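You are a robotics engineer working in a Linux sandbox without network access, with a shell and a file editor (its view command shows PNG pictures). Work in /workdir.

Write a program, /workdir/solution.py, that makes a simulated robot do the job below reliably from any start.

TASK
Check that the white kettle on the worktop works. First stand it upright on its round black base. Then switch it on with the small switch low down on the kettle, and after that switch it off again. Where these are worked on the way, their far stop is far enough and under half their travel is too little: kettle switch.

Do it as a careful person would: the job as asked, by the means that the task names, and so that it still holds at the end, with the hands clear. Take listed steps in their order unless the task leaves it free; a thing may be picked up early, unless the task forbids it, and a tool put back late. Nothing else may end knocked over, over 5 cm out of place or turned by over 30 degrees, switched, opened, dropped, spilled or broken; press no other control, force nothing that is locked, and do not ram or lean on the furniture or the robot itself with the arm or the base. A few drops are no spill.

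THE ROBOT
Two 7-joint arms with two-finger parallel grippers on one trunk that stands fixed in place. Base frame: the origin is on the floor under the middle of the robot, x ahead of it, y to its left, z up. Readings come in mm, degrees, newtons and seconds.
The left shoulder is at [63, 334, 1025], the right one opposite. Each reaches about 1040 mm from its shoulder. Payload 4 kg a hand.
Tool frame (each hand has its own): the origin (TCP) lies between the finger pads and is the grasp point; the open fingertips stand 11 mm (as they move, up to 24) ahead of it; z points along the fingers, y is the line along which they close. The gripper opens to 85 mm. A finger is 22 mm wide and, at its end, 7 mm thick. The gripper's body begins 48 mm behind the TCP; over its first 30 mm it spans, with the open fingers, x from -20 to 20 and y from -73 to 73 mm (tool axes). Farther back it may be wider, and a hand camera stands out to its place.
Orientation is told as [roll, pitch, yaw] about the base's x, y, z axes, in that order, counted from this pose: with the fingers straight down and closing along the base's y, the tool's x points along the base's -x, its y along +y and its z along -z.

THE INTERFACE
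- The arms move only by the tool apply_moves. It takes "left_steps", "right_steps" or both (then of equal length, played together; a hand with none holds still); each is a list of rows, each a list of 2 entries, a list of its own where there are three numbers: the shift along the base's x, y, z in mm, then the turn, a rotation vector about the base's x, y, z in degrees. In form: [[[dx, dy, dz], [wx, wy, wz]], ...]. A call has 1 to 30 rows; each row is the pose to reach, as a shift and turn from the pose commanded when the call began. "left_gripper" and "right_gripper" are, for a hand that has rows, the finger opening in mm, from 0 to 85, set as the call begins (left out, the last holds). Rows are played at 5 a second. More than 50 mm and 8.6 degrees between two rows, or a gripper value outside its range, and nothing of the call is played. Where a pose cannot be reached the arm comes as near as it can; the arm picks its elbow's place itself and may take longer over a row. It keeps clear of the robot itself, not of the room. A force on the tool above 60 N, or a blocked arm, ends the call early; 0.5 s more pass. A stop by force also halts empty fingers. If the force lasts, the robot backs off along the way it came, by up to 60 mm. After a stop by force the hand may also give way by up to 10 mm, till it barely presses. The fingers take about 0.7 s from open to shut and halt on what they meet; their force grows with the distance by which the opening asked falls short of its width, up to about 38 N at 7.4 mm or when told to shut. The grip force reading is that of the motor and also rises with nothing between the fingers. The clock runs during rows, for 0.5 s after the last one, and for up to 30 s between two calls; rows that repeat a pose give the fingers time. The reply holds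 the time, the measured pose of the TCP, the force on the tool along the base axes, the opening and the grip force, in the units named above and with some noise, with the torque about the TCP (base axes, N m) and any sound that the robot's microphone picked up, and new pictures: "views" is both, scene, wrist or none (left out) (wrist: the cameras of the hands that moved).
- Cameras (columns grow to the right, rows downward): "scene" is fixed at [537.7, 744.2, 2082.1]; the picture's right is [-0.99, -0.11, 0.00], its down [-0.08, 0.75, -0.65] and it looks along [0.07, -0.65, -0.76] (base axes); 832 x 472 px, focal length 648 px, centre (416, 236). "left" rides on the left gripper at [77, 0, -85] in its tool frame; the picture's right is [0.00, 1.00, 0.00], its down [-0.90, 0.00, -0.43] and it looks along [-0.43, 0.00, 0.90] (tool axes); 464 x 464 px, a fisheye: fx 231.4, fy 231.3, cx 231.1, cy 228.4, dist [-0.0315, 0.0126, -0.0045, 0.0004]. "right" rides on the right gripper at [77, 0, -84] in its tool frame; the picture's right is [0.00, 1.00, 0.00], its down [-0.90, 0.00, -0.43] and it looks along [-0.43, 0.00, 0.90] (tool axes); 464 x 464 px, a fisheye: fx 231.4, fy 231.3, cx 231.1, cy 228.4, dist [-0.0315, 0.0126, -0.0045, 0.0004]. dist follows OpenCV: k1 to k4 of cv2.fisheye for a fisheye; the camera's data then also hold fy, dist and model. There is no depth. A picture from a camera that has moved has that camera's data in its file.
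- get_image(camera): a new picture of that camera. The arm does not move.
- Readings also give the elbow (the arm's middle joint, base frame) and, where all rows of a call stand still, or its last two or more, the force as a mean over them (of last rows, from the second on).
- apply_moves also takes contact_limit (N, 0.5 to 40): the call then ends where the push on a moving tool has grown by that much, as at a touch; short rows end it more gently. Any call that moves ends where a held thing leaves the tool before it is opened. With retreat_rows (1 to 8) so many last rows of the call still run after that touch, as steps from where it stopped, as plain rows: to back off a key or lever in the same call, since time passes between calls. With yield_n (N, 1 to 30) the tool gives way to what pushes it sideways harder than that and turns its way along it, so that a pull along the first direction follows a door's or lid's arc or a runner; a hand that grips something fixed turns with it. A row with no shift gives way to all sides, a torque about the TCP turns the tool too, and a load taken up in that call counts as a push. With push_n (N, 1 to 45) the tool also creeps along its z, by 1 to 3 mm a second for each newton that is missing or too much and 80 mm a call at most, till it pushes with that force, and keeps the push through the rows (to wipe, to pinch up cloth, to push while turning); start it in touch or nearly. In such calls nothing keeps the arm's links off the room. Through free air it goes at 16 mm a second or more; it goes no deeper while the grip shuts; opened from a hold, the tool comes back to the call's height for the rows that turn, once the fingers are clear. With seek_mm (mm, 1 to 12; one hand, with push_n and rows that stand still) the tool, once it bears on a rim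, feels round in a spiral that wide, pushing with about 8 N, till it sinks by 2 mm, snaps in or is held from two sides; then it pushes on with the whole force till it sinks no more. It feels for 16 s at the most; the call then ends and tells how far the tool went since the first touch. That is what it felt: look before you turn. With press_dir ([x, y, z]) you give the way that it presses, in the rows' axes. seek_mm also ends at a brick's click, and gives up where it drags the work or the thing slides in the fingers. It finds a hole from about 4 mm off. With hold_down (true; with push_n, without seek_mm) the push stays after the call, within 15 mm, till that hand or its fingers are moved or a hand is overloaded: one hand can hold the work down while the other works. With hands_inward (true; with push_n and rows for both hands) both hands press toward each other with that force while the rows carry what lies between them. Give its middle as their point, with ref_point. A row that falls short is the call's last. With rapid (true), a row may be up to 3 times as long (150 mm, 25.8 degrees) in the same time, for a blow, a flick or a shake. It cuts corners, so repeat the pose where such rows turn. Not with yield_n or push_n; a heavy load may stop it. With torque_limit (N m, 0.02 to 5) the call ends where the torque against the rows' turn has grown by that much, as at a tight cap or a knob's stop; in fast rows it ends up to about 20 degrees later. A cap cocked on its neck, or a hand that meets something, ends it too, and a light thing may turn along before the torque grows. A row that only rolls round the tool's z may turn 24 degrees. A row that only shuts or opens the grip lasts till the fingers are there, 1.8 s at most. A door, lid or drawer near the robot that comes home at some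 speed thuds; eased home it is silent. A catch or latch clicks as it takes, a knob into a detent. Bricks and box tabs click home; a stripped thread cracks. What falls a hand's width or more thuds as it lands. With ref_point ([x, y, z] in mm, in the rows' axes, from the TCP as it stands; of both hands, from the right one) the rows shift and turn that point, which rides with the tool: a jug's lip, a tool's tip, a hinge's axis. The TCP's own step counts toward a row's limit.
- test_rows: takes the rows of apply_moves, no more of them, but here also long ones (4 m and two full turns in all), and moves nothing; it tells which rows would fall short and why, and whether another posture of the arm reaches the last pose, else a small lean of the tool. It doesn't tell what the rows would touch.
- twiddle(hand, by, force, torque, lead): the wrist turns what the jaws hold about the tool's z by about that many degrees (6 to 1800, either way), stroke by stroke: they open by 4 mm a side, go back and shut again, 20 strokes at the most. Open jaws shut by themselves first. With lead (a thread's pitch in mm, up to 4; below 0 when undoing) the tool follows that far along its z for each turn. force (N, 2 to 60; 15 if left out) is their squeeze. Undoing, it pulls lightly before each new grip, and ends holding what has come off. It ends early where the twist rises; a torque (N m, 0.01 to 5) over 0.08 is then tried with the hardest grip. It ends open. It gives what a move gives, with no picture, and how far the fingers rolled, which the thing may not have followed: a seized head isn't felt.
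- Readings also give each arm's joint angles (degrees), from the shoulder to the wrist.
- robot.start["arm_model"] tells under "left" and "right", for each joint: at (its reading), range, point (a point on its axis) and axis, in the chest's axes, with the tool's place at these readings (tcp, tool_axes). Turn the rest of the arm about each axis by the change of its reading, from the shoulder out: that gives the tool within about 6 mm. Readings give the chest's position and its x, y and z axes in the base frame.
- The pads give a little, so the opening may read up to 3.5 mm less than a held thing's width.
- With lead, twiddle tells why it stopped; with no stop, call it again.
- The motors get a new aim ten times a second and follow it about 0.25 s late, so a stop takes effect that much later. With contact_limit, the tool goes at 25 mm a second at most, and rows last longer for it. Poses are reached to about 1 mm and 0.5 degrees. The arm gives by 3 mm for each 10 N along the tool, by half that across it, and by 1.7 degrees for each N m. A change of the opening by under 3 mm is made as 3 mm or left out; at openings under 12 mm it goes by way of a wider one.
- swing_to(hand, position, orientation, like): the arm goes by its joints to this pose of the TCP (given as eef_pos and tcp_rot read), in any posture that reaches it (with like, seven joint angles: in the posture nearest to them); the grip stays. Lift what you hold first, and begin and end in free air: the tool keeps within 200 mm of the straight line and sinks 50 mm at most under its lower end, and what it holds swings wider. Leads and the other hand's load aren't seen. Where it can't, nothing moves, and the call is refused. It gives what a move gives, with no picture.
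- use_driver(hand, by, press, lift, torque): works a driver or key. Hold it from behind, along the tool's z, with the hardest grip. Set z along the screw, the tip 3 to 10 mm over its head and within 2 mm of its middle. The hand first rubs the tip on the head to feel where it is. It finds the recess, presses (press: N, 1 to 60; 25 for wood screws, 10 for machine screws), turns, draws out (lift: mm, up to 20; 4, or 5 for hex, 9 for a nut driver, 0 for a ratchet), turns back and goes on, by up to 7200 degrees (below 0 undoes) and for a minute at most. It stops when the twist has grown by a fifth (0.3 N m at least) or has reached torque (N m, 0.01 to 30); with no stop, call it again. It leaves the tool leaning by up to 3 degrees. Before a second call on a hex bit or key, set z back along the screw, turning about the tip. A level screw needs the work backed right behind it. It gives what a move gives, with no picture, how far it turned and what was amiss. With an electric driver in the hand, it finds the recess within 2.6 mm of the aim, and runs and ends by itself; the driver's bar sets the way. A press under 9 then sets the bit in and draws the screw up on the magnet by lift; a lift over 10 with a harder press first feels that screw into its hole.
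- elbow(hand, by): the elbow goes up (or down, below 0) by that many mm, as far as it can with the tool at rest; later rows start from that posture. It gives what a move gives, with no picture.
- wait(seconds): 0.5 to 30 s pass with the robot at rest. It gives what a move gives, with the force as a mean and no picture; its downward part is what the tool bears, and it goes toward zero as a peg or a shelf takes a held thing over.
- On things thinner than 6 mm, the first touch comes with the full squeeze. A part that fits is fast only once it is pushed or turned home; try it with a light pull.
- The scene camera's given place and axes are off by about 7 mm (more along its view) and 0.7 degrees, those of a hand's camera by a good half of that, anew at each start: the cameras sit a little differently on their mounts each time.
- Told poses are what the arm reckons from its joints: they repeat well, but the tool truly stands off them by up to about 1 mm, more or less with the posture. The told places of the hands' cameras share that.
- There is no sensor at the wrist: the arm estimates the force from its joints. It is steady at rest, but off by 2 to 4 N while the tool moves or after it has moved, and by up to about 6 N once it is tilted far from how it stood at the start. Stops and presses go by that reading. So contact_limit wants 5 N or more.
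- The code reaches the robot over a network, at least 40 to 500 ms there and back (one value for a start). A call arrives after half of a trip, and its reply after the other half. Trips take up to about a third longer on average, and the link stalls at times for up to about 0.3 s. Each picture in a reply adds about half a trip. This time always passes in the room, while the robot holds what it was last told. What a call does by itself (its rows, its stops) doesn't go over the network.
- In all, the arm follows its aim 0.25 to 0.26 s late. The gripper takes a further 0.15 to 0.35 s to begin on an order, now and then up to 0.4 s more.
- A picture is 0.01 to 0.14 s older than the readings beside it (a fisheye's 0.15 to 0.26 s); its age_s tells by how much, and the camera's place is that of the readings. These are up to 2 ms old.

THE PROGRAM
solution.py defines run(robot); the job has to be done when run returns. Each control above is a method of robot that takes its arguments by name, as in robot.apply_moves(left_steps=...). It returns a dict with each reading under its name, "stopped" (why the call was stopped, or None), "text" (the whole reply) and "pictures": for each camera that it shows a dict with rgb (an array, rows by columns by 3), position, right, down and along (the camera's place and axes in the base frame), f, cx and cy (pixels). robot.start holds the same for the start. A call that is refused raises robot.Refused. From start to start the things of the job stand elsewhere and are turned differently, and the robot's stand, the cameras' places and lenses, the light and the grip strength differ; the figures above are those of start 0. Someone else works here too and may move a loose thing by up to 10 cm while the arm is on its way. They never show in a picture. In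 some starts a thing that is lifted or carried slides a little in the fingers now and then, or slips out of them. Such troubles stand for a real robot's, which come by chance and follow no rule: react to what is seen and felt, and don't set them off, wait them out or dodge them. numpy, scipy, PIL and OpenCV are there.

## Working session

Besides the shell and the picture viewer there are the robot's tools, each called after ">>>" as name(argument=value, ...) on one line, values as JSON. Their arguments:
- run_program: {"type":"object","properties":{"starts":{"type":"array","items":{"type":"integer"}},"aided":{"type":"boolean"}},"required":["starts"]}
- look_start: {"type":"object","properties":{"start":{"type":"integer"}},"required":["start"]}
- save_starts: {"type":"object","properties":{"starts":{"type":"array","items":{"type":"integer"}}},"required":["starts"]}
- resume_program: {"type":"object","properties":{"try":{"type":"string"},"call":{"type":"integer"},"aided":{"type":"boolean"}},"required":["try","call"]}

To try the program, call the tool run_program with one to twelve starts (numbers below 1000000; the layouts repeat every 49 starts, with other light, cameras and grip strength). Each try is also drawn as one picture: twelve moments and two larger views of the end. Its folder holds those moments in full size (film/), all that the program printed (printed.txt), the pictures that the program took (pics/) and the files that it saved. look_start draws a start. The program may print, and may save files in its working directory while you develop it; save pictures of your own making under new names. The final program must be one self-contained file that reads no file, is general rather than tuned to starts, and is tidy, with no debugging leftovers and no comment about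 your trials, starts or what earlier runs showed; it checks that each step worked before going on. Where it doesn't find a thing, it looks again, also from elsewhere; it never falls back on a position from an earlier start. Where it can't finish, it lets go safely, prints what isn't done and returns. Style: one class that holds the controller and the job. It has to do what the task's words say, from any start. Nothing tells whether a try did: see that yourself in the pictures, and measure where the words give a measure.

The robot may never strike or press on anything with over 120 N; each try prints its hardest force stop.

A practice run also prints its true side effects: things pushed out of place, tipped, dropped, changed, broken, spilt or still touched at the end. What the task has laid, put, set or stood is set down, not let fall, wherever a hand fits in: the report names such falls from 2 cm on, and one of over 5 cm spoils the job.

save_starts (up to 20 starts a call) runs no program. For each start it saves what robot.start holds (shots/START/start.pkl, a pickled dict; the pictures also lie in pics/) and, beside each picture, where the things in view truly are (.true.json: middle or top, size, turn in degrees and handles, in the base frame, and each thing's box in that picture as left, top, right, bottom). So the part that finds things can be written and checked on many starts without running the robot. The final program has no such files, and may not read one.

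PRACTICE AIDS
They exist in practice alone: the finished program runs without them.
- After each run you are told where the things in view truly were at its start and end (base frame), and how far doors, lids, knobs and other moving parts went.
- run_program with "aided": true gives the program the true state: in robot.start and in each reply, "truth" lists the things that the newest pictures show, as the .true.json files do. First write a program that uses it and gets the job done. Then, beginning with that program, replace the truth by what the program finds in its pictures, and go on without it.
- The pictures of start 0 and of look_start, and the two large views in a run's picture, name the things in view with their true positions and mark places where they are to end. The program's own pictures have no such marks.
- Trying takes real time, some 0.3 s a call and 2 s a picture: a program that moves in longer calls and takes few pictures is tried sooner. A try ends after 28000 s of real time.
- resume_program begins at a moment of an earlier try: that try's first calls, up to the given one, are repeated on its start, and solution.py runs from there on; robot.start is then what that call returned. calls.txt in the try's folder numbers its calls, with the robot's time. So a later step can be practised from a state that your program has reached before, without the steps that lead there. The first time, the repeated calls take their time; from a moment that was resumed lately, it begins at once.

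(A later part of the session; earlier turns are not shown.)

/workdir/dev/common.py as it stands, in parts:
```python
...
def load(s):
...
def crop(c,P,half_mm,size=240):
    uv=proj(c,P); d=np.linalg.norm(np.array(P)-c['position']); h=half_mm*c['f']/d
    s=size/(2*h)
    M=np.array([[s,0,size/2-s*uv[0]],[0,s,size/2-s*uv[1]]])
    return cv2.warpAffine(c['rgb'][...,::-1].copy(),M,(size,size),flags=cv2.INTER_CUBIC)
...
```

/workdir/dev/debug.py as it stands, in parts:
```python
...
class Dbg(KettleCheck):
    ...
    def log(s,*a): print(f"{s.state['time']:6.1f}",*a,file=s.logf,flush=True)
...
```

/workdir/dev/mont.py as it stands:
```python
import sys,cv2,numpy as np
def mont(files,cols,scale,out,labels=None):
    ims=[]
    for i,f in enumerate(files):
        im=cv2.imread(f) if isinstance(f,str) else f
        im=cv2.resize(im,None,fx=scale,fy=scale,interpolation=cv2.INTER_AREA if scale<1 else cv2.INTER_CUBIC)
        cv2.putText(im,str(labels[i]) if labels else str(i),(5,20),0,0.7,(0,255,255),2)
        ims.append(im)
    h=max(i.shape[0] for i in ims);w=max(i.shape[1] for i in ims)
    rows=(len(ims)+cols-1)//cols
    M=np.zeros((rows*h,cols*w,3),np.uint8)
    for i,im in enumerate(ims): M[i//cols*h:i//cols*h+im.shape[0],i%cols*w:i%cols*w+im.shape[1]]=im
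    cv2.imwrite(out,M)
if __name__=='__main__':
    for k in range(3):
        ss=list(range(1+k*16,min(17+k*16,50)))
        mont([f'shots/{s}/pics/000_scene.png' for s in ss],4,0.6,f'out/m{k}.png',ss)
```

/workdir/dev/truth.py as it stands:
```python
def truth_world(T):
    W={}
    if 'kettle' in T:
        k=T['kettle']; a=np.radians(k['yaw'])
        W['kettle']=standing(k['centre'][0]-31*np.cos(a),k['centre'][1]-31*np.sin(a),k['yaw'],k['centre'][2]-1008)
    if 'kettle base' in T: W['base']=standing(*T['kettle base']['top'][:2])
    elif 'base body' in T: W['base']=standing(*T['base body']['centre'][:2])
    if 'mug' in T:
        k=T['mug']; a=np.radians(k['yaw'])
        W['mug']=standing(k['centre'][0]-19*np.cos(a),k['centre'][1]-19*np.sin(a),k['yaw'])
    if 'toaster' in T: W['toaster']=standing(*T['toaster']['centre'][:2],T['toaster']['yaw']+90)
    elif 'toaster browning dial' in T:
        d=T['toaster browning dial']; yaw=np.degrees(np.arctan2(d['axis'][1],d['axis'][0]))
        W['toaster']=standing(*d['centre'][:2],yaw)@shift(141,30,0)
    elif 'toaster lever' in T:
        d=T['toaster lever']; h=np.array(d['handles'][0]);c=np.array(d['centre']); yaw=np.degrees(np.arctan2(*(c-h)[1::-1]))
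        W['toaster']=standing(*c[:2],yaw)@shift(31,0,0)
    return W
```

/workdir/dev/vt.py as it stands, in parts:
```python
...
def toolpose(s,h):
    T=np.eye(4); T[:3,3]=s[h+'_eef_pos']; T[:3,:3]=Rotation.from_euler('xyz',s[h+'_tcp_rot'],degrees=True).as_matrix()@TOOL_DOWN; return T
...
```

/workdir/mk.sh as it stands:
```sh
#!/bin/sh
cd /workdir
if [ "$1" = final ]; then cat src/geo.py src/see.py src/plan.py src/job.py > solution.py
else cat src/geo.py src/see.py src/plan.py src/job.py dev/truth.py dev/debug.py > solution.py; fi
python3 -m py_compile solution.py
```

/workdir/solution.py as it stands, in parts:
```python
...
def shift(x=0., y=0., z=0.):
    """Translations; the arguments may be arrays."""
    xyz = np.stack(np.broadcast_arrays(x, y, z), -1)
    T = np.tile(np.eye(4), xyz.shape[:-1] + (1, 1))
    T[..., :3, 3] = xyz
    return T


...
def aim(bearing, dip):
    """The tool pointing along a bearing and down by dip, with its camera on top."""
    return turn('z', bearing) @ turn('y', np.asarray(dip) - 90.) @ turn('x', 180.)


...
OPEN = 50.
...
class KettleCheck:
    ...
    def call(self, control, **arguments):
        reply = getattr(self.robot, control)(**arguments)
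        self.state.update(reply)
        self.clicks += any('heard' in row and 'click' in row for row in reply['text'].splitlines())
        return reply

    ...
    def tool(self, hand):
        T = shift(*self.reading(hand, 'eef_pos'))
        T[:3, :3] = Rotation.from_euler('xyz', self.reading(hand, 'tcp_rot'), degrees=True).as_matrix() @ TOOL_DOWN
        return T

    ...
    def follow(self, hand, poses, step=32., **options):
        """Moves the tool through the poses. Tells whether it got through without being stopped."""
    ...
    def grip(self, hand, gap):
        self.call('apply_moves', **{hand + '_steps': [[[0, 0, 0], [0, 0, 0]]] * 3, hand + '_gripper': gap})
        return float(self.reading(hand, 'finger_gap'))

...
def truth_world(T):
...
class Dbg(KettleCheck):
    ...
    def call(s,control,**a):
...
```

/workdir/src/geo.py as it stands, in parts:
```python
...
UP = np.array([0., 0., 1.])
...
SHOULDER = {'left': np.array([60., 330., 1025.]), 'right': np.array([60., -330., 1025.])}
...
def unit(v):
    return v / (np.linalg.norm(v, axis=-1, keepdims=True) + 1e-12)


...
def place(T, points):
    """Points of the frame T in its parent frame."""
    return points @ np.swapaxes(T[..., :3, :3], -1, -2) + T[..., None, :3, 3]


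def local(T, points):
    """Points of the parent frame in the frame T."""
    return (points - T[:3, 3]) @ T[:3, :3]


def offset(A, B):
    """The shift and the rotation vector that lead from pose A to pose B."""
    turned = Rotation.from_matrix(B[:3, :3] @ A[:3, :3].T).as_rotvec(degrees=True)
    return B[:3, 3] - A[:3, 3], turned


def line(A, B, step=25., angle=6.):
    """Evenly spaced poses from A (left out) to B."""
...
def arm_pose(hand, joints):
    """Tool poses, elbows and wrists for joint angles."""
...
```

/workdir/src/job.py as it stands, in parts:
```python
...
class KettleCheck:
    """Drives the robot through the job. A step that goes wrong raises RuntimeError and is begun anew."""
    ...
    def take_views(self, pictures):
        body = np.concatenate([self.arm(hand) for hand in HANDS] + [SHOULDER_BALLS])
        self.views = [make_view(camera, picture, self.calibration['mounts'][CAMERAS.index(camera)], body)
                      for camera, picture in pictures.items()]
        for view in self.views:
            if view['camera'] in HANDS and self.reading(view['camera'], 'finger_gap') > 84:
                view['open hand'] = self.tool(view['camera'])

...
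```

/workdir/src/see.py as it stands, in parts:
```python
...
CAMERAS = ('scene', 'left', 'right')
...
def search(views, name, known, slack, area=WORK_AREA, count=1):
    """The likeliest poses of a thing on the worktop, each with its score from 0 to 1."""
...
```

```bash
cd /workdir && cat > dev/rt.py <<'E'
exec(open('/workdir/dev/vt.py').read())
for f in ('src/plan.py','src/job.py'): exec(compile(open('/workdir/'+f).read(),f,'exec'))
np.set_printoptions(suppress=True,precision=2,linewidth=200)
def shots(run): return pickle.load(open(f'/workdir/runs/{run}/shots.pkl','rb'))
def jobat(sh):
    class R: pass
    r=R(); r.start={**sh['state'],'pictures':sh['pictures']}; j=KettleCheck(r)
    j.things=dict(sh['things']); j.calibration=sh['cal']; j.switch=sh['switch']; j.holder=sh['holder']; j.in_hand=sh['in_hand']; j.room=sh['room']
    j.take_views(sh['pictures']); return j
def dip(T): return -np.degrees(np.arcsin(T[2,2]))
E
python3 - <<'E'
exec(open('/workdir/dev/rt.py').read())
for run,h,idx in (('012_start9','left',(3,4,5,6)),('012_start0','right',(6,7,8,9,10)),('012_start4','left',(3,4,5,6,7,8)),('012_start8','right',(3,4))):
    S=shots(run)
    for i in idx:
        s=S[i]; T=toolpose(s['state'],h); k=s['truth']['kettle']
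        print(run,i,T[:3,3],'dip %.1f'%dip(T),'F',s['state'][h+'_wrist_force'],'M',s['state'][h+'_moment'],k['centre'],k['tilt'],k['foot_top_z'],s['truth'].get('kettle lid',{}).get('centre'))
E
grep -A3 "LOOK[4-7] " runs/012_start4/log.txt | cut -c1-130 | head -20; sed -n 14,26p runs/012_start9/calls.txt
```

```text
012_start9 3 [ 523.8  -25.9 1088.5] dip -0.2 F [-0.8, -3.3, 1.5] M [0.2, 0.23, 0.63] [622.0, -32.0, 1008.0] 0 [910.0, 1106.0] [650.0, -34.0, 1109.0]
012_start9 4 [ 568.8  -28.3 1126.3] dip -2.9 F [-0.1, -3.2, -11.3] M [0.12, 1.45, 0.56] [624.0, -31.0, 1047.0] 1 [948.0, 1147.0] [650.0, -33.0, 1149.0]
012_start9 5 [ 697.9   84.1 1116. ] dip -0.2 F [-1.2, -1.8, -10.8] M [0.26, 1.41, 0.53] [749.0, 82.0, 1034.0] 2 [932.0, 1135.0] [780.0, 80.0, 1134.0]
012_start9 6 [ 808.6  185.  1113.2] dip 0.2 F [-2.9, -3.3, -10.8] M [0.17, 1.11, 0.78] [858.0, 184.0, 1030.0] 3 [927.0, 1133.0] [891.0, 183.0, 1130.0]
012_start0 6 [ 534.3 -315.3 1089.3] dip 0.1 F [2.8, 0.8, 1.1] M [-0.16, -0.29, 0.41] [548.0, -219.0, 1008.0] 0 [910.0, 1106.0] [553.0, -192.0, 1109.0]
012_start0 7 [ 539.9 -272.4 1127.1] dip -2.5 F [4.3, 0.0, -12.2] M [-1.19, -0.27, 0.26] [549.0, -220.0, 1045.0] 0 [946.0, 1144.0] [554.0, -192.0, 1146.0]
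012_start0 8 [ 648.2 -161.5 1126.2] dip -3.4 F [0.1, 1.2, -11.6] M [-1.36, 0.28, 0.06] [674.0, -115.0, 1044.0] 1 [943.0, 1144.0] [690.0, -90.0, 1144.0]
012_start0 9 [ 758.6  -37.6 1106.7] dip -0.4 F [2.0, 1.6, -12.5] M [-0.6, 0.02, -0.03] [794.0, -9.0, 1019.0] 6 [910.0, 1129.0] [824.0, 17.0, 1116.0]
012_start0 10 [ 780.5   -9.2 1107. ] dip -2.7 F [2.6, 0.3, -8.3] M [-0.63, 0.02, -0.02] [818.0, 19.0, 1018.0] 6 [909.0, 1126.0] [848.0, 42.0, 1115.0]
012_start4 3 [ 651.5   -4.8 1089.6] dip -0.2 F [-1.7, 2.0, -1.2] M [0.27, -0.12, -0.42] [747.0, -20.0, 1008.0] 0 [910.0, 1106.0] [775.0, -25.0, 1109.0]
012_start4 4 [ 696.1  -12.6 1121.4] dip -2.3 F [0.6, 3.6, -16.6] M [0.27, 0.49, -0.8] [751.0, -21.0, 1039.0] 1 [939.0, 1139.0] [776.0, -26.0, 1140.0]
012_start4 5 [ 757.3  132.8 1134.1] dip -1.5 F [-2.3, 4.9, -17.6] M [0.37, 0.49, -0.94] [811.0, 136.0, 1053.0] 0 [955.0, 1151.0] [839.0, 138.0, 1154.0]
012_start4 6 [ 793.9  212.2 1121.2] dip 0.0 F [-1.3, 1.5, -15.8] M [0.04, 0.66, -0.53] [845.0, 221.0, 1038.0] 2 [937.0, 1139.0] [875.0, 225.0, 1138.0]
012_start4 7 [ 795.8  209.5 1110.9] dip 0.8 F [-2.2, 3.9, -11.6] M [0.09, 1.0, -0.88] [845.0, 220.0, 1029.0] 2 [927.0, 1131.0] [877.0, 224.0, 1128.0]
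012_start4 8 [ 797.3  209.5 1110.6] dip 0.7 F [-2.0, 3.4, -12.5] M [0.09, 0.55, -0.68] [847.0, 218.0, 1027.0] 2 [926.0, 1129.0] [878.0, 223.0, 1127.0]
012_start8 3 [ 600.6 -175.1 1089.3] dip 0.3 F [1.6, 0.2, 3.2] M [-0.44, 0.38, 0.13] [612.0, -80.0, 1008.0] 0 [910.0, 1106.0] [615.0, -52.0, 1109.0]
012_start8 4 [ 607.5 -132.3 1126.4] dip -2.8 F [2.3, 0.2, -6.7] M [-0.4, 0.37, 0.15] [612.0, -94.0, 1028.0] 12 [909.0, 1147.0] [618.0, -46.0, 1121.0]
  46.3 LOOK4 k q0.83 [784.6 -26.3 943.3] y170 t1.3 err[ 3.  -0.4  2.3 -0.5] ; b q0.80 [879.  227.8 910.1] y0 t0.5 err[ 2.  -1.2  0
  46.3    spot mug [625. 270.] -165.0 true (array([611., 248.]), np.float64(162.0))
  51.9   apply l 14 [ 757  133 1134] F [-2.3, 4.9, -17.6] g 24.1 q [ 34  35   6 105 -40 -57  21]  left joints allow a turn about t
  51.9 LOOK5 k q0.86 [844.7 138.5 955.8] y-176 t0.4 err[ 2.7  0.3  0.8 -0.2] ; b q0.74 [879.2 227.2 909.6] y0 t0.8 err[ 2.2 -1.8 -
  51.9    spot mug [615. 245.] 180.0 true (array([611., 248.]), np.float64(162.0))
  55.6   apply l 8 [ 794  212 1121] F [-1.3, 1.5, -15.8] g 24.1 q [ 28  37   9 102 -38 -53  19]  left joints allow a turn about th
  55.6 LOOK6 k q0.87 [875.2 225.6 940. ] y-171 t1.2 err[-0.3 -0.7  0.  -0.7] ; b q0.82 [878.9 228.5 909.7] y0 t0.3 err[ 1.9 -0.5 -
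  57.6   apply l 1 [ 796  210 1111] F [-2.2, 3.9, -11.6] g 24.1 q [ 28  38  10 102 -39 -52  19]  left joints allow a turn about th
  57.6 LOOK7 k q0.85 [875.1 224.4 930.3] y-170 t1.9 err[-0.5 -1.  -0.7 -0.5] ; b q0.83 [879.2 228.3 909.6] y0 t0.4 err[ 2.2 -0.7 -
  60.0   apply l 1 [ 797  210 1111] F [-2.0, 3.4, -12.5] g 24.1 q [ 28  38   9 101 -39 -53  19]  left joints allow a turn about th
  60.0 LOOK8 k q0.86 [877.  222.9 929.5] y-170 t1.8 err[-0.5 -0.5  0.5 -0.3] ; b q0.83 [879.2 228.2 909.7] y-0 t0.5 err[ 2.2 -0.8 
  61.9   apply l 1 [ 795  212 1116] F [1.5, 3.5, -14.7] g 24.1 q [ 28  38   9 102 -39 -52  20]  left joints allow a turn about the
14 48.0 s get_image
15 48.5 s get_image
16 51.6 s apply_moves
17 53.7 s apply_moves
18 56.3 s apply_moves
19 56.7 s get_image
20 57.3 s get_image
21 57.8 s get_image
22 62.0 s apply_moves
23 62.4 s get_image
24 63.0 s get_image
25 63.5 s get_image
26 67.2 s apply_moves
```

```bash
cd /workdir && python3 - <<'E'
exec(open('/workdir/dev/rt.py').read())
from common import crop
ims=[]
for run,h,i in (('012_start8','right',4),('012_start0','right',7),('012_start0','right',9)):
    S=shots(run); s=S[i]; T=toolpose(s['state'],h)
    print(run,s['state'][h+'_grasp_force'],s['state'][h+'_finger_gap'])
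    cam=s['pictures'][h]; print('cam in tool',local(T,np.array([cam['position']])))
    for c in CAMERAS: ims.append(crop(s['pictures'][c],T[:3,3]+T[:3,2]*10-[0,0,20],110,400))
mont(ims,3,1,'out/a.png')
for run,h,idx in (('012_start9','left',(3,4,5,6)),('012_start4','left',(3,4,5,6,7))):
    S=shots(run)
    for i in idx:
        s=S[i]; T=toolpose(s['state'],h); print(run,i,local(T,np.array([s['pictures'][h]['position']])),s['state'][h+'_grasp_force'])
E
grep LOOK runs/012_start8/log.txt | grep -v tt0 | cut -c1-170; grep LOOK runs/012_start42/log.txt | grep -v tt0 | cut -c1-170
```

```text
012_start8 25.0 24.0
cam in tool [[ 76.32   0.76 -84.52]]
012_start0 37.7 23.9
cam in tool [[ 75.65   1.25 -85.19]]
012_start0 37.6 23.9
cam in tool [[ 76.89   0.73 -84.24]]
012_start9 3 [[ 76.87  -0.82 -83.29]] 0.0
012_start9 4 [[ 77.11  -1.16 -83.3 ]] 42.7
012_start9 5 [[ 76.73  -0.78 -83.34]] 43.4
012_start9 6 [[ 76.5   -0.14 -83.57]] 43.1
012_start4 3 [[ 76.54  -0.89 -83.54]] 0.1
012_start4 4 [[ 75.1   -0.69 -83.13]] 41.2
012_start4 5 [[ 76.2   -0.47 -82.9 ]] 40.6
012_start4 6 [[ 76.1   -0.43 -83.17]] 40.6
012_start4 7 [[ 77.45  -1.72 -83.06]] 40.3
  42.0 LOOK4 k q0.37 [617.4 -49.  946.6] y-97 t0.3 err[ 1.7 14.3 16.6  0.1] ; b q0.80 [856.9 -41.9 911.5] y0 t0.3 err[0.9 0.1 1.5 0. ] tt12 0.3s
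  99.8 LOOK8 k q0.29 [619.8 -51.5 946.9] y-97 t0.5 err[ 4.  14.7 17.9 -0.1] ; b q0.79 [856.9 -41.8 911. ] y0 t0.3 err[0.9 0.2 1.  0. ] tt12 0.2s
 156.9 LOOK12 k q0.31 [619.  -53.6 946.6] y-98 t0.3 err[ 2.7 14.7 16.6  0.1] ; b q0.79 [856.7 -42.  911.1] y0 t0.3 err[ 0.7 -0.   1.1  0. ] tt12 0.2s
 215.5 LOOK16 k q0.28 [621.2 -52.7 945.6] y-98 t0.7 err[ 2.9 13.6 15.6 -0. ] ; b q0.79 [856.8 -42.2 911.1] y0 t0.3 err[ 0.8 -0.2  1.1  0. ] tt12 0.2s
 272.4 LOOK20 k q0.30 [621.4 -57.5 945.2] y-98 t0.5 err[ 2.1 13.8 15.2 -0.2] ; b q0.79 [857.1 -42.  910.9] y0 t0.3 err[1.1 0.  0.9 0. ] tt12 0.2s
 331.0 LOOK24 k q0.25 [622.6 -55.  945.8] y-98 t0.5 err[ 2.3 12.3 16.8 -0.2] ; b q0.80 [856.7 -42.1 911. ] y0 t0.3 err[ 0.7 -0.1  1.   0. ] tt12 0.2s
 389.1 LOOK28 k q0.29 [624.4 -50.6 946.6] y-99 t0.3 err[ 1.5 13.7 16.6  0.5] ; b q0.80 [856.7 -42.2 911.1] y0 t0.3 err[ 0.7 -0.2  1.1  0. ] tt12 0.2s
 446.1 LOOK32 k q0.29 [625.3 -49.5 949.5] y-100 t0.2 err[ 2.9 16.  19.5 -0.2] ; b q0.80 [857.  -42.1 910.9] y0 t0.3 err[ 1.  -0.1  0.9  0. ] tt13 0.2s
  83.5 LOOK7 k q0.30 [540.9 -34.6 948. ] y-91 t0.4 err[ 0.3 13.4 18.   0.5] ; b q0.85 [955.9 166.4 911.4] y-0 t0.3 err[-1.1 -0.6  1.4  0. ] tt12 0.3s
 140.6 LOOK11 k q0.26 [538.  -40.6 946.4] y-93 t0.4 err[ 0.4 14.4 16.4  0.2] ; b q0.85 [956.5 166.2 911. ] y-0 t0.3 err[-0.5 -0.8  1.   0. ] tt12 0.2s
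 219.7 LOOK16 k q0.25 [539.  -36.3 946.3] y-93 t0.3 err[ 1.4 14.7 16.3 -0.1] ; b q0.84 [956.3 166.2 911. ] y-0 t0.3 err[-0.7 -0.8  1.   0. ] tt12 0.2s
 279.5 LOOK20 k q0.26 [539.7 -32.6 946. ] y-93 t0.4 err[ 2.  14.5 16.  -0.2] ; b q0.85 [956.4 166.5 910.8] y-0 t0.3 err[-0.6 -0.5  0.8  0. ] tt12 0.3s
 349.1 LOOK25 k q0.25 [538.8 -30.  945.6] y-93 t0.6 err[ 0.2 13.1 16.6 -0.2] ; b q0.84 [956.3 166.4 910.8] y-0 t0.3 err[-0.7 -0.6  0.8  0. ] tt12 0.3s
 409.2 LOOK29 k q0.28 [539.5 -25.5 946.9] y-93 t0.1 err[ 0.4 15.5 16.9  0.8] ; b q0.84 [956.6 166.3 910.9] y-0 t0.3 err[-0.4 -0.7  0.9  0. ] tt13 0.3s
```

View /workdir/out/a.png

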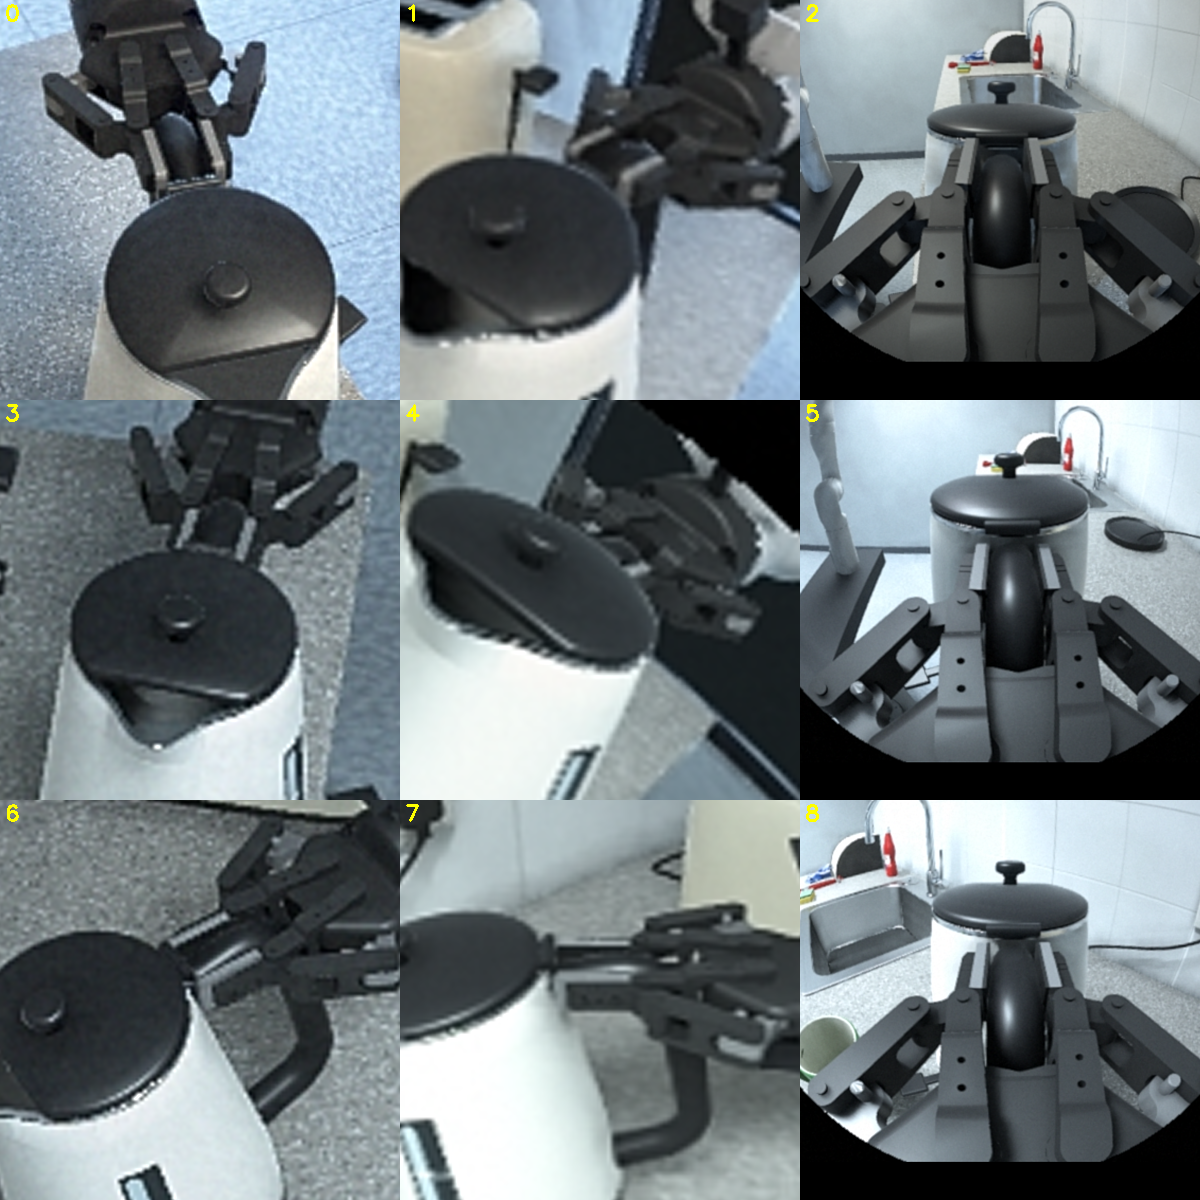

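```bash
cd /workdir && sed -n 1,14p runs/012_start8/calls.txt | tr '\n' ';'; cat > dev/exp8.py <<'E'
def run(robot):
    d=Dbg(robot); h='right'
    def rep(tag,pics=('scene',)):
        T=d.tool(h); s=dict(d.state)
        P={c:d.call('get_image',camera=c)['pictures'][c] for c in pics}; d.take_views(P); k=d.T['kettle']
        print(tag,T[:3,3].round(1),'dip %.1f'%-np.degrees(np.arcsin(T[2,2])),'F',s[h+'_wrist_force'],'M',s[h+'_moment'],'g',s[h+'_finger_gap'],s[h+'_grasp_force'],'|',k['centre'],k['yaw'],'t',k['tilt'],k['foot_top_z'][0],d.T['kettle lid']['centre'],s['stopped'] or '')
    def rel(v,n,**kw): d.call('apply_moves',**{h+'_steps':[[list(np.array(v,float)*(i+1)/n),[0,0,0]] for i in range(n)]},**kw)
    rep('pre'); K=truth_world(d.T)['kettle']
    for z,r,psi in ((153,88,0),):
        G=K@shift(r,0,z)@aim(180+psi,0)
        d.follow(h,[G@shift(z=-45),G],contact_limit=10); rep('at')
        d.grip(h,0); rep('grip',CAMERAS)
        rel((0,0,20),3); rep('lift20'); rel((0,0,20),3); rep('lift40',CAMERAS)
        d.call('wait',seconds=1); rep('wait')
        rel((60,80,0),7); rep('go'); d.call('wait',seconds=1); rep('wait')
        rel((-60,-80,0),7); rep('back'); d.call('wait',seconds=1); rep('wait')
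        rel((60,80,0),7); rep('go'); rel((-60,-80,0),7); rep('back',CAMERAS)
        rel((0,0,-60),20,contact_limit=8); rep('down')
        d.grip(h,OPEN); rep('open')
    pickle.dump(d.shots,open('shots.pkl','wb'))
E
./mk.sh; cat dev/exp8.py >> solution.py
```

```text
1 6.2 s swing_to;2 12.0 s swing_to;3 12.1 s get_image;4 12.3 s get_image;5 12.5 s get_image;6 20.1 s swing_to;7 24.5 s swing_to;8 24.8 s get_image;9 25.1 s get_image;10 25.3 s get_image;11 35.0 s apply_moves;12 35.1 s get_image;13 35.4 s get_image;14 35.6 s get_image;
```

>>> resume_program(try="012_start8", call=11, aided=true)

```text
start 8: the program ran to its end; ended at 70 s after 33 calls; force stops 0; side effects: none; picture: runs/013_start8/film.png
truly, at the start (base frame, mm): kettle middle [612.0, -80.0, 1008.0], turned -96.0 degrees; kettle base top [856.0, -42.0, 927.0], turned -149.0 degrees; kettle switch middle [513.0, -92.0, 932.0], turned to -0.0 degrees (shut 0.0, open 14.0); kettle lid middle [615.0, -52.0, 1109.0], turned to -0.0 degrees (shut 0.0, open 82.0); mug middle [616.0, 196.0, 957.0], turned 164.0 degrees
truly, at the end (base frame, mm): kettle middle [612.0, -80.0, 1008.0], turned -97.0 degrees; kettle base top [856.0, -42.0, 927.0], turned -149.0 degrees; kettle switch middle [514.0, -92.0, 932.0], turned to 0.0 degrees (shut 0.0, open 14.0); kettle lid middle [616.0, -52.0, 1109.0], turned to -0.0 degrees (shut 0.0, open 82.0); toaster browning dial middle [741.0, -317.0, 948.0], turned to 100.0 degrees (shut 0.0, open 250.0); toaster lever middle [849.0, -280.0, 1036.0], slid to -0.0 (shut 0.0, open 76.0); kettle base middle [856.0, -42.0, 921.0], turned -59.0 degrees; toaster middle [880.0, -278.0, 1005.0], turned -86.0 degrees; top pantry unit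 drawer middle [749.0, -93.0, 777.0], slid to 0.0 (shut 0.0, open 475.0); mug middle [616.0, 196.0, 957.0], turned 164.0 degrees
truly, parts that move: kettle switch turns from 0 (shut) to 14 (open) degrees: -0 at the start, -0 to -0 on the way, 0 at the end; kettle lid turns from 0 (shut) to 82 (open) degrees: -0 at the start, -0 to -0 on the way, -0 at the end; toaster browning dial turns from 0 (shut) to 250 (open) degrees: 100 at the start, 100 to 100 on the way, 100 at the end; toaster lever slides from 0 (shut) to 76 (open) mm: -0 at the start, -0 to -0 on the way, -0 at the end; top pantry unit drawer slides from 0 (shut) to 475 (open) mm: 0 at the start, 0 to 0 on the way, 0 at the end
pre [ 600.7 -175.1 1089.3] dip 0.3 F [1.6, 0.2, 3.2] M [-0.44, 0.38, 0.13] g 50.0 0.2 | [612.0, -80.0, 1008.0] -96.0 t 0 910.0 [615.0, -52.0, 1109.0] 
at [ 606.1 -136.6 1063.1] dip -0.1 F [0.5, 0.0, 2.3] M [-0.26, 0.36, -0.03] g 50.0 0.1 | [612.0, -80.0, 1008.0] -96.0 t 0 910.0 [615.0, -52.0, 1109.0] 
grip [ 605.9 -136.8 1063.4] dip -0.1 F [0.9, 0.4, 2.3] M [-0.18, 0.46, 0.29] g 22.8 15.0 | [612.0, -80.0, 1008.0] -96.0 t 0 910.0 [616.0, -52.0, 1109.0] 
lift20 [ 606.1 -137.4 1082.2] dip 0.6 F [0.8, -0.5, -13.1] M [-1.0, 0.52, 0.14] g 22.8 14.9 | [613.0, -81.0, 1025.0] -96.0 t 1 925.0 [616.0, -52.0, 1125.0] 
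lift40 [ 606.3 -137.3 1102.6] dip 0.0 F [0.0, -0.8, -14.0] M [-1.01, 0.45, -0.17] g 22.8 14.6 | [613.0, -81.0, 1045.0] -96.0 t 1 945.0 [616.0, -52.0, 1145.0] 
wait [ 606.4 -137.4 1102.4] dip 0.0 F [-0.1, -0.8, -13.8] M [-1.01, 0.46, -0.18] g 22.8 15.1 | [613.0, -81.0, 1045.0] -96.0 t 1 945.0 [616.0, -52.0, 1145.0] 
go [ 666.3  -57.5 1103.2] dip 0.0 F [1.3, -2.2, -12.1] M [-1.28, 0.46, 0.07] g 22.8 15.1 | [673.0, -1.0, 1046.0] -96.0 t 1 946.0 [676.0, 28.0, 1146.0] 
wait [ 666.4  -57.5 1103.3] dip 0.0 F [1.3, -2.2, -12.2] M [-1.25, 0.46, 0.07] g 22.8 15.4 | [673.0, -1.0, 1046.0] -96.0 t 1 946.0 [676.0, 28.0, 1146.0] 
back [ 606.6 -137.4 1103.2] dip 0.0 F [0.3, 0.2, -11.7] M [-1.26, 0.43, -0.04] g 22.8 15.1 | [613.0, -81.0, 1046.0] -96.0 t 1 946.0 [616.0, -52.0, 1146.0] 
wait [ 606.6 -137.3 1103.5] dip -0.0 F [0.2, 0.2, -11.6] M [-1.29, 0.45, -0.04] g 22.8 15.2 | [613.0, -81.0, 1046.0] -96.0 t 1 946.0 [616.0, -52.0, 1146.0] 
go [ 666.5  -56.6 1103.5] dip 0.0 F [-1.1, -0.2, -14.3] M [-0.82, 0.46, -0.27] g 22.8 15.0 | [673.0, -1.0, 1046.0] -96.0 t 1 946.0 [677.0, 29.0, 1146.0] 
back [ 606.  -137.  1103.4] dip 0.0 F [0.9, 0.4, -10.7] M [-1.28, 0.42, -0.02] g 22.8 15.1 | [613.0, -80.0, 1046.0] -96.0 t 1 946.0 [616.0, -51.0, 1146.0] 
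down [ 606.5 -136.6 1064.1] dip -1.0 F [0.6, -0.4, -6.6] M [-0.91, 0.43, 0.06] g 22.8 15.4 | [613.0, -79.0, 1008.0] -96.0 t 0 910.0 [617.0, -52.0, 1109.0] stopped in row 16 (right hand): the force on the tool changed by as much as was asked; the commanded pose now lies on the row's line, as far along as the tool got
open [ 607.  -136.7 1063.7] dip -0.0 F [1.7, -0.3, 2.0] M [-0.12, 0.38, 0.17] g 49.6 0.1 | [612.0, -80.0, 1008.0] -97.0 t 0 910.0 [616.0, -52.0, 1109.0]
```

```bash
cd /workdir && python3 - <<'E'
exec(open('/workdir/dev/rt.py').read())
from common import crop
ims=[]; h='right'
S=shots('013_start8')
for s in [s for s in S if len(s['pictures'])==3][1:]:
    T=toolpose(s['state'],h)
    for c in CAMERAS: ims.append(crop(s['pictures'][c],T[:3,3]+T[:3,2]*0-[0,0,0],80,330))
mont(ims[:3],3,1,'out/a.png')
E
```

```text
(no output)
```

View /workdir/out/a.png

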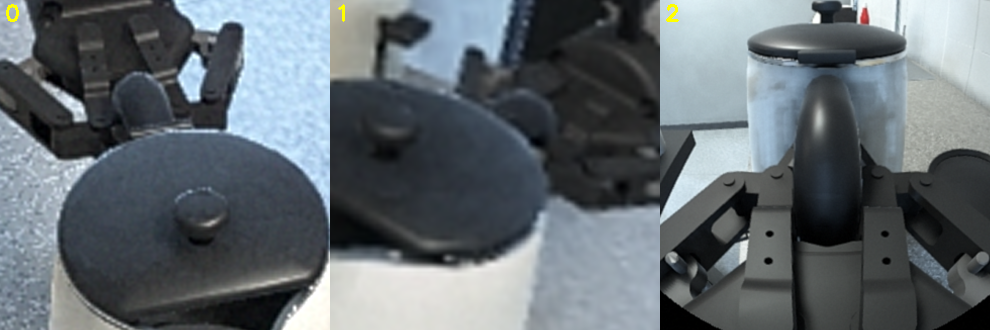

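```bash
cd /workdir && sed -n 1,14p runs/012_start9/calls.txt | tr '\n' ';'; cat > dev/exp8.py <<'E'
def run(robot):
    d=Dbg(robot); h='left'
    def rep(tag,pics=()):
        T=d.tool(h); s=dict(d.state)
        P={c:d.call('get_image',camera=c)['pictures'][c] for c in pics}; k=d.T.get('kettle',{})
        print(tag,T[:3,3].round(1),'dip %.1f'%-np.degrees(np.arcsin(T[2,2])),'F',s[h+'_wrist_force'],'M',s[h+'_moment'],'g',s[h+'_finger_gap'],s[h+'_grasp_force'],('|',k['centre'],k['yaw'],'t',k['tilt'],k['foot_top_z'][0]) if pics else '',(s['stopped'] or '')[:30])
    def rel(v,n,w=(0,0,0),**kw): d.call('apply_moves',**{h+'_steps':[[list(np.array(v,float)*(i+1)/n),list(np.array(w,float)*(i+1)/n)] for i in range(n)]},**kw)
    def wait(): d.call('wait',seconds=1); rep(' wait')
    rep('pre',['scene']); K=truth_world(d.T)['kettle']
    G=K@shift(88,0,153)@aim(180,0)
    d.follow(h,[G@shift(z=-45),G],contact_limit=10); rep('at')
    d.grip(h,0); rep('grip')
    rel((0,0,40),5); rep('lift40',['scene']); wait()
    rel((130,110,0),14); rep('go'); wait(); wait()
    rel((110,100,0),12); rep('go',['scene']); wait(); wait()
    rel((-240,-210,0),20); rep('back'); wait()
    rel((130,110,0),14,(0,-1,0)); rep('go'); wait()
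    rel((110,100,0),12,(0,1,0),contact_limit=10); rep('go slow',['scene']); wait()
    rel((0,0,-8),2); rep('down8'); wait()
    rel((2,0,0),1); rep('x2'); rel((0,2,0),1); rep('y2'); rel((0,0,2),1); rep('z2');rel((-2,-2,-2),1); rep('-2',['scene'])
E
./mk.sh; cat dev/exp8.py >> solution.py
```

```text
1 7.7 s swing_to;2 19.6 s swing_to;3 20.0 s get_image;4 20.5 s get_image;5 21.1 s get_image;6 28.5 s swing_to;7 31.1 s swing_to;8 35.6 s swing_to;9 36.0 s get_image;10 36.5 s get_image;11 37.1 s get_image;12 47.0 s apply_moves;13 47.5 s get_image;14 48.0 s get_image;
```

>>> resume_program(try="012_start9", call=12, aided=true)

```text
start 9: the program ran to its end; ended at 102 s after 27 calls; force stops 0; side effects: kettle base was pushed out of place; kettle base cord was pushed out of place; kettle is still touched; picture: runs/014_start9/film.png
truly, at the start (base frame, mm): kettle middle [622.0, -32.0, 1008.0], turned 177.0 degrees; kettle base top [894.0, 185.0, 927.0], turned -78.0 degrees; kettle switch middle [604.0, 66.0, 932.0], turned to -0.0 degrees (shut 0.0, open 14.0); mug middle [642.0, 253.0, 957.0], turned 164.0 degrees; kettle lid middle [650.0, -34.0, 1109.0], turned to -0.0 degrees (shut 0.0, open 82.0)
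truly, at the end (base frame, mm): kettle middle [857.0, 175.0, 1019.0], turned 175.0 degrees; kettle base top [1023.0, 258.0, 927.0], turned -94.0 degrees; kettle switch middle [832.0, 274.0, 945.0], turned to 0.0 degrees (shut 0.0, open 14.0); kettle lid middle [895.0, 172.0, 1116.0], turned to -0.0 degrees (shut 0.0, open 82.0); mug middle [642.0, 253.0, 957.0], turned 164.0 degrees; kettle base middle [1023.0, 258.0, 921.0], turned -4.0 degrees; kettle base cord middle [1103.0, 193.0, 960.0]; kettle base plug middle [1135.0, 37.0, 1080.0], turned -86.0 degrees; top pantry unit drawer middle [776.0, -35.0, 777.0], slid to 0.0 (shut 0.0, open 475.0); toaster lever middle [876.0, -222.0, 1036.0], slid to -0.0 (shut 0.0, open 76.0); toaster middle [907.0, -219.0, 1005.0], turned -86.0 degrees
truly, parts that move: kettle switch turns from 0 (shut) to 14 (open) degrees: -0 at the start, -0 to -0 on the way, 0 at the end; kettle lid turns from 0 (shut) to 82 (open) degrees: -0 at the start, -0 to -0 on the way, -0 at the end; toaster browning dial turns from 0 (shut) to 250 (open) degrees: 100 at the start, 100 to 100 on the way, 100 at the end; top pantry unit drawer slides from 0 (shut) to 475 (open) mm: 0 at the start, 0 to 0 on the way, 0 at the end; toaster lever slides from 0 (shut) to 76 (open) mm: -0 at the start, -0 to -0 on the way, -0 at the end
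pre [ 523.3  -26.1 1088.7] dip -0.2 F [-1.5, -1.5, 2.4] M [0.21, 0.39, 0.45] g 50.6 0.1 ('|', [622.0, -32.0, 1008.0], 177.0, 't', 0, 910.0) 
at [ 565.4  -28.  1062.5] dip -0.0 F [-2.1, -4.4, 1.6] M [0.26, 0.28, 0.85] g 50.6 0.1  
grip [ 565.2  -28.6 1062.8] dip -0.0 F [-2.0, -4.2, 1.9] M [0.0, 0.34, 0.73] g 22.7 32.8  
lift40 [ 564.8  -28.9 1101. ] dip 0.9 F [-2.4, -2.6, -11.4] M [0.2, 1.19, 0.4] g 22.7 32.9 ('|', [621.0, -33.0, 1043.0], 177.0, 't', 2, 941.0) 
 wait [ 565.2  -29.4 1100.2] dip -0.0 F [-0.4, -4.1, -13.0] M [0.09, 0.98, 0.85] g 22.7 33.0  
go [ 693.6   76.6 1078.1] dip 4.0 F [-1.6, -2.4, -11.8] M [0.19, 0.96, 0.55] g 22.7 33.1  
 wait [ 693.6   75.9 1078. ] dip 3.9 F [-1.4, -2.6, -11.8] M [0.16, 0.99, 0.54] g 22.7 32.9  
 wait [ 693.6   76.  1078. ] dip 3.9 F [-1.4, -2.5, -11.5] M [0.17, 1.04, 0.53] g 22.7 32.7  
go [ 804.2  181.8 1080.2] dip 3.5 F [-2.4, -3.5, -10.7] M [0.27, 0.83, 0.75] g 22.4 32.9 ('|', [855.0, 174.0, 1019.0], 175.0, 't', 6, 908.0) 
 wait [ 804.5  180.6 1080.3] dip 3.2 F [-2.9, -2.6, -10.9] M [0.31, 0.86, 0.73] g 22.4 33.0  
 wait [ 804.5  180.5 1080.5] dip 3.3 F [-2.0, -3.0, -10.8] M [0.24, 0.98, 0.74] g 22.4 32.8  
back [ 564.6  -29.4 1102.7] dip -0.0 F [-1.2, -2.3, -13.2] M [0.29, 0.97, 0.55] g 22.4 33.3  
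 wait [ 564.6  -29.1 1102.6] dip -0.0 F [-1.4, -1.8, -13.3] M [0.32, 0.88, 0.49] g 22.4 33.6  
go [ 694.3   76.3 1080.6] dip 2.7 F [-1.1, -1.8, -10.7] M [0.38, 1.03, 0.52] g 22.4 33.1  
 wait [ 694.1   76.  1080.6] dip 2.7 F [-1.2, -1.7, -10.4] M [0.36, 1.14, 0.52] g 22.4 33.2  
go slow [ 803.6  181.1 1082.3] dip 3.5 F [-2.1, -3.8, -11.0] M [0.27, 0.94, 0.64] g 22.4 33.9 ('|', [854.0, 175.0, 1020.0], 175.0, 't', 7, 909.0) 
 wait [ 803.6  180.7 1082.2] dip 3.4 F [-1.9, -3.5, -11.4] M [0.3, 0.93, 0.65] g 22.4 33.3  
down8 [ 804.2  179.9 1080.2] dip 2.6 F [-3.6, -1.8, -11.1] M [0.32, 0.89, 0.37] g 22.4 33.2  
 wait [ 804.3  180.3 1079.9] dip 2.5 F [-3.6, -2.2, -11.5] M [0.31, 0.89, 0.39] g 22.4 32.8  
x2 [ 806.6  180.8 1080.3] dip 2.6 F [-2.7, -2.5, -12.0] M [0.28, 0.78, 0.52] g 22.4 33.8  
y2 [ 806.4  182.  1079.9] dip 2.6 F [-1.0, -3.3, -11.3] M [0.31, 0.9, 0.47] g 22.4 33.0  
z2 [ 806.7  182.5 1080.2] dip 2.7 F [-0.5, -3.5, -11.2] M [0.31, 0.97, 0.54] g 22.4 33.4  
-2 [ 804.6  181.  1079.9] dip 2.5 F [-1.0, -3.5, -10.0] M [0.52, 1.23, 0.79] g 22.4 33.7 ('|', [857.0, 176.0, 1019.0], 175.0, 't', 6, 909.0)
```

```bash
cd /workdir && python3 - <<'E'
exec(open('/workdir/dev/rt.py').read())
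import re
def shares(h,q):
    q=np.array(q,float); T,e,w=arm_pose(h,q); P=T[:3,3]+83*unit(T[:3,2]*[1,1,0]); out=[]
    for j in range(7):
        dq=q.copy(); dq[j]+=.01; T2=arm_pose(h,dq)[0]; P2=place(T2@np.linalg.inv(T),P[None])[0]
        out.append((P2[2]-P[2])/np.radians(.01))
    return np.round(out).astype(int)
for run in ('012_start9','012_start4','012_start0','012_start2','013_start8','014_start9'):
    L=open(f'/workdir/runs/{run}/log.txt').read().split('\n'); n=0
    for l in L:
        m=re.search(r'apply (\w) \d+ (\[.*?\]) F (\[.*?\]) g ([\d.]+) q \[(.*?)\]',l)
        if m and 20<float(m[4])<25 and n<8:
            h='left' if m[1]=='l' else 'right'; q=[float(x) for x in m[5].split()]
            if abs(arm_pose(h,np.array(q))[0][2,2])<.2: n+=1; print(run,m[2],'Fz',eval(m[3])[2],q[4:6],shares(h,q)[[1,3,4,5]])
print(shares('right',[-28.1, 69.1, -78.4, 86.7, 173.6, 33.1, -107.1]))
E
```

```text
012_start9 [ 568  -28 1089] Fz 1.4 [-60.0, -75.0] [-605 -363  152 -359]
012_start9 [ 569  -28 1126] Fz -11.3 [-59.0, -75.0] [-606 -386  169 -351]
012_start9 [ 698   84 1116] Fz -10.8 [-38.0, -60.0] [-708 -507   97 -376]
012_start9 [ 809  185 1113] Fz -10.8 [-22.0, -50.0] [-811 -576   40 -389]
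012_start9 [ 809  187 1105] Fz -9.3 [-22.0, -59.0] [-808 -550   33 -390]
012_start4 [ 694  -12 1089] Fz -0.3 [-38.0, -62.0] [-770 -505  119 -369]
012_start4 [ 696  -13 1121] Fz -16.6 [-38.0, -61.0] [-770 -520  124 -366]
012_start4 [ 757  133 1134] Fz -17.6 [-40.0, -57.0] [-753 -532  121 -365]
012_start4 [ 794  212 1121] Fz -15.8 [-38.0, -53.0] [-771 -547  104 -370]
012_start4 [ 796  210 1111] Fz -11.6 [-39.0, -52.0] [-767 -540  100 -371]
012_start4 [ 797  210 1111] Fz -12.5 [-39.0, -53.0] [-774 -544  106 -369]
012_start4 [ 795  212 1116] Fz -14.7 [-39.0, -52.0] [-771 -541  102 -370]
012_start4 [ 796  214 1117] Fz -14.1 [-39.0, -52.0] [-767 -540  100 -371]
012_start0 [ 540 -272 1090] Fz 0.9 [128.0, -76.0] [-152  -81 -303 -238]
012_start0 [ 540 -272 1127] Fz -12.2 [125.0, -78.0] [-153 -105 -313 -226]
012_start0 [ 648 -162 1126] Fz -11.6 [92.0, -46.0] [-263 -282 -145 -336]
012_start0 [ 759  -38 1107] Fz -12.5 [33.0, -39.0] [-619 -461   47 -385]
012_start0 [ 780   -9 1107] Fz -8.3 [25.0, -42.0] [-696 -478   76 -376]
012_start0 [ 780   -9 1100] Fz -8.6 [26.0, -47.0] [-709 -458   88 -372]
012_start0 [ 777  -12 1090] Fz 2.3 [29.0, -53.0] [-847 -564  -91 -376]
012_start0 [ 781  -16 1108] Fz -14.2 [30.0, -50.0] [-849 -577  -97 -372]
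012_start2 [ 739   84 1089] Fz -3.8 [83.0, -82.0] [-674 -329 -317 -228]
012_start2 [ 739   83 1127] Fz -18.2 [82.0, -82.0] [-671 -339 -323 -218]
012_start2 [ 695  100 1121] Fz -15.2 [30.0, -59.0] [-736 -526  -92 -378]
012_start2 [ 687   93 1107] Fz -11.3 [6.0, -60.0] [-754 -543  -32 -391]
012_start2 [ 705  152 1126] Fz -13.1 [-80.0, -71.0] [-549 -348  238 -301]
012_start2 [ 714  268 1130] Fz -13.1 [-65.0, -68.0] [-541 -385  153 -354]
012_start2 [ 715  268 1129] Fz -10.3 [-63.0, -71.0] [-543 -371  135 -361]
013_start8 [ 606 -137 1063] Fz 2.3 [108.0, -78.0] [-366 -159 -266 -283]
013_start8 [ 606 -137 1082] Fz -13.1 [108.0, -78.0] [-370 -185 -283 -265]
013_start8 [ 606 -137 1103] Fz -14.0 [107.0, -79.0] [-363 -191 -289 -260]
013_start8 [ 666  -58 1103] Fz -12.1 [104.0, -73.0] [-486 -269 -305 -229]
013_start8 [ 607 -137 1103] Fz -11.7 [107.0, -80.0] [-364 -186 -289 -261]
013_start8 [ 666  -57 1104] Fz -14.3 [104.0, -73.0] [-486 -269 -305 -229]
013_start8 [ 606 -137 1103] Fz -10.7 [107.0, -79.0] [-367 -197 -292 -256]
013_start8 [ 606 -137 1064] Fz -6.6 [107.0, -79.0] [-366 -159 -266 -284]
014_start9 [ 565  -29 1063] Fz 1.9 [-59.0, -77.0] [-604 -344  131 -369]
014_start9 [ 565  -29 1101] Fz -11.4 [-61.0, -72.0] [-604 -380  166 -351]
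014_start9 [ 694   77 1078] Fz -11.8 [-36.0, -58.0] [-713 -494   79 -380]
014_start9 [ 804  182 1080] Fz -10.7 [-16.0, -49.0] [-818 -570   18 -391]
014_start9 [ 565  -29 1103] Fz -13.2 [-60.0, -74.0] [-610 -375  163 -354]
014_start9 [ 694   76 1081] Fz -10.7 [-36.0, -60.0] [-707 -493   78 -382]
014_start9 [ 804  181 1082] Fz -11.0 [-16.0, -49.0] [-818 -570   18 -391]
014_start9 [ 804  180 1080] Fz -11.1 [-16.0, -51.0] [-819 -566   17 -392]
[   0 -680 -572 -272  204  122    0]
```

```bash
cd /workdir && cat > dev/ikmodel.py <<'E'
exec(open('/workdir/dev/rt.py').read())
import re,glob
def swivel_of(h,q):
    T,e,w=arm_pose(h,q); along=unit(w-SHOULDER[h]); up=unit(UP-along[2]*along); o=e-SHOULDER[h]
    return np.degrees(np.arctan2(o@np.cross(along,up),o@up))
def jac(h,q):
    Q=q+np.r_[np.zeros((1,7)),np.eye(7)*.01]; T=arm_pose(h,Q)[0]
    return T[0],np.array([np.concatenate(offset(T[0],t))/.01 for t in T[1:]]).T
def track(h,q,B,W=np.ones(7)):
    for T in line(arm_pose(h,q)[0],B,8,2):
        for _ in range(2):
            A,J=jac(h,q); q=q+W*(J.T@np.linalg.solve((J*W)@J.T+1e-4*np.eye(6),np.concatenate(offset(A,T))))
    return q
def pairs(runs):
    for run in runs:
        last={}
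        for l in open(run+'/log.txt'):
            m=re.search(r'(apply|swing) (\w) (\d+) (\[.*?\]) F (\[.*?\]) g ([\d.]+) q \[(.*?)\]',l)
            if m:
                h='left' if m[2]=='l' else 'right'; q=np.array([float(x) for x in m[7].split()])
                if m[1]=='apply' and h in last and abs(q-last[h]).max()>6: yield run,h,int(m[3]),last[h],q
                last[h]=q
if __name__=='__main__':
  for run,h,n,a,b in list(pairs(['runs/012_start9','runs/012_start0','runs/012_start2','runs/014_start9']))[:60]:
    p=track(h,a,arm_pose(h,b)[0])
    if abs(swivel_of(h,a)-swivel_of(h,b))>2 or abs(swivel_of(h,p)-swivel_of(h,b))>2: print(run[5:],h,n,a.astype(int),'swivel %.0f -> %.0f  minnorm %.0f'%(swivel_of(h,a),swivel_of(h,b),swivel_of(h,p)))
E
python3 dev/ikmodel.py
```

```text
012_start9 left 14 [ 61  33   2 115 -59 -75  27] swivel 1 -> 4  minnorm 4
012_start9 left 12 [ 42  33   8 113 -38 -60  16] swivel 4 -> 7  minnorm 7
012_start9 left 12 [-19  38  -1  35 -51  78  85] swivel -1 -> 3  minnorm 2
012_start9 left 14 [-15  61   1  33 -44  78  83] swivel 1 -> -2  minnorm -2
012_start0 right 6 [ -1  30  -1  59  -9  93 -79] swivel 1 -> -1  minnorm -1
012_start0 right 14 [-58  53 -49  93 125 -78 -55] swivel 38 -> 42  minnorm 42
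012_start0 right 14 [-47  52 -56 104  92 -46 -31] swivel 42 -> 36  minnorm 34
012_start0 right 11 [-11  56 -45  95  26 -46  18] swivel 36 -> 33  minnorm 33
012_start0 left 8 [ 51  52   0  43 -82 -86  70] swivel -0 -> -3  minnorm -2
012_start0 left 15 [ 36  54   1  71 -67 -60  50] swivel 1 -> -8  minnorm -7
012_start0 left 15 [ 37  55   0  69 -68 -62  51] swivel 0 -> -9  minnorm -8
012_start0 left 15 [ 38  56   0  66 -71 -64  54] swivel -0 -> -9  minnorm -8
012_start0 left 7 [ 26  67  -9  23 -88 -57  93] swivel -9 -> -6  minnorm -6
012_start0 left 15 [ 36  54   0  72 -65 -61  49] swivel -0 -> -9  minnorm -8
012_start2 left 7 [ 20  30  30  49 -56  63 -33] swivel 19 -> 22  minnorm 22
012_start2 left 16 [ 20  48  28  45 -56  62 -34] swivel 23 -> 56  minnorm 56
012_start2 left 8 [  8  30   0 117  30 -59 -17] swivel 0 -> 3  minnorm 1
012_start2 left 15 [ 22  30   5 121   6 -60  -3] swivel 3 -> 11  minnorm 8
012_start2 left 10 [ 51  43  16  94 -80 -71  42] swivel 11 -> 14  minnorm 14
012_start2 left 12 [-15  -2  15 101 109 -48 -78] swivel -1 -> 7  minnorm 7
012_start2 left 14 [-14  27  11 101 114 -43 -81] swivel 5 -> -2  minnorm -2
014_start9 left 14 [ 61  33   1 116 -61 -72  26] swivel 1 -> 4  minnorm 4
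014_start9 left 12 [ 40  35   7 115 -36 -58  14] swivel 4 -> 6  minnorm 5
014_start9 left 20 [ 23  39  10 104 -16 -49   3] swivel 6 -> -0  minnorm 2
```

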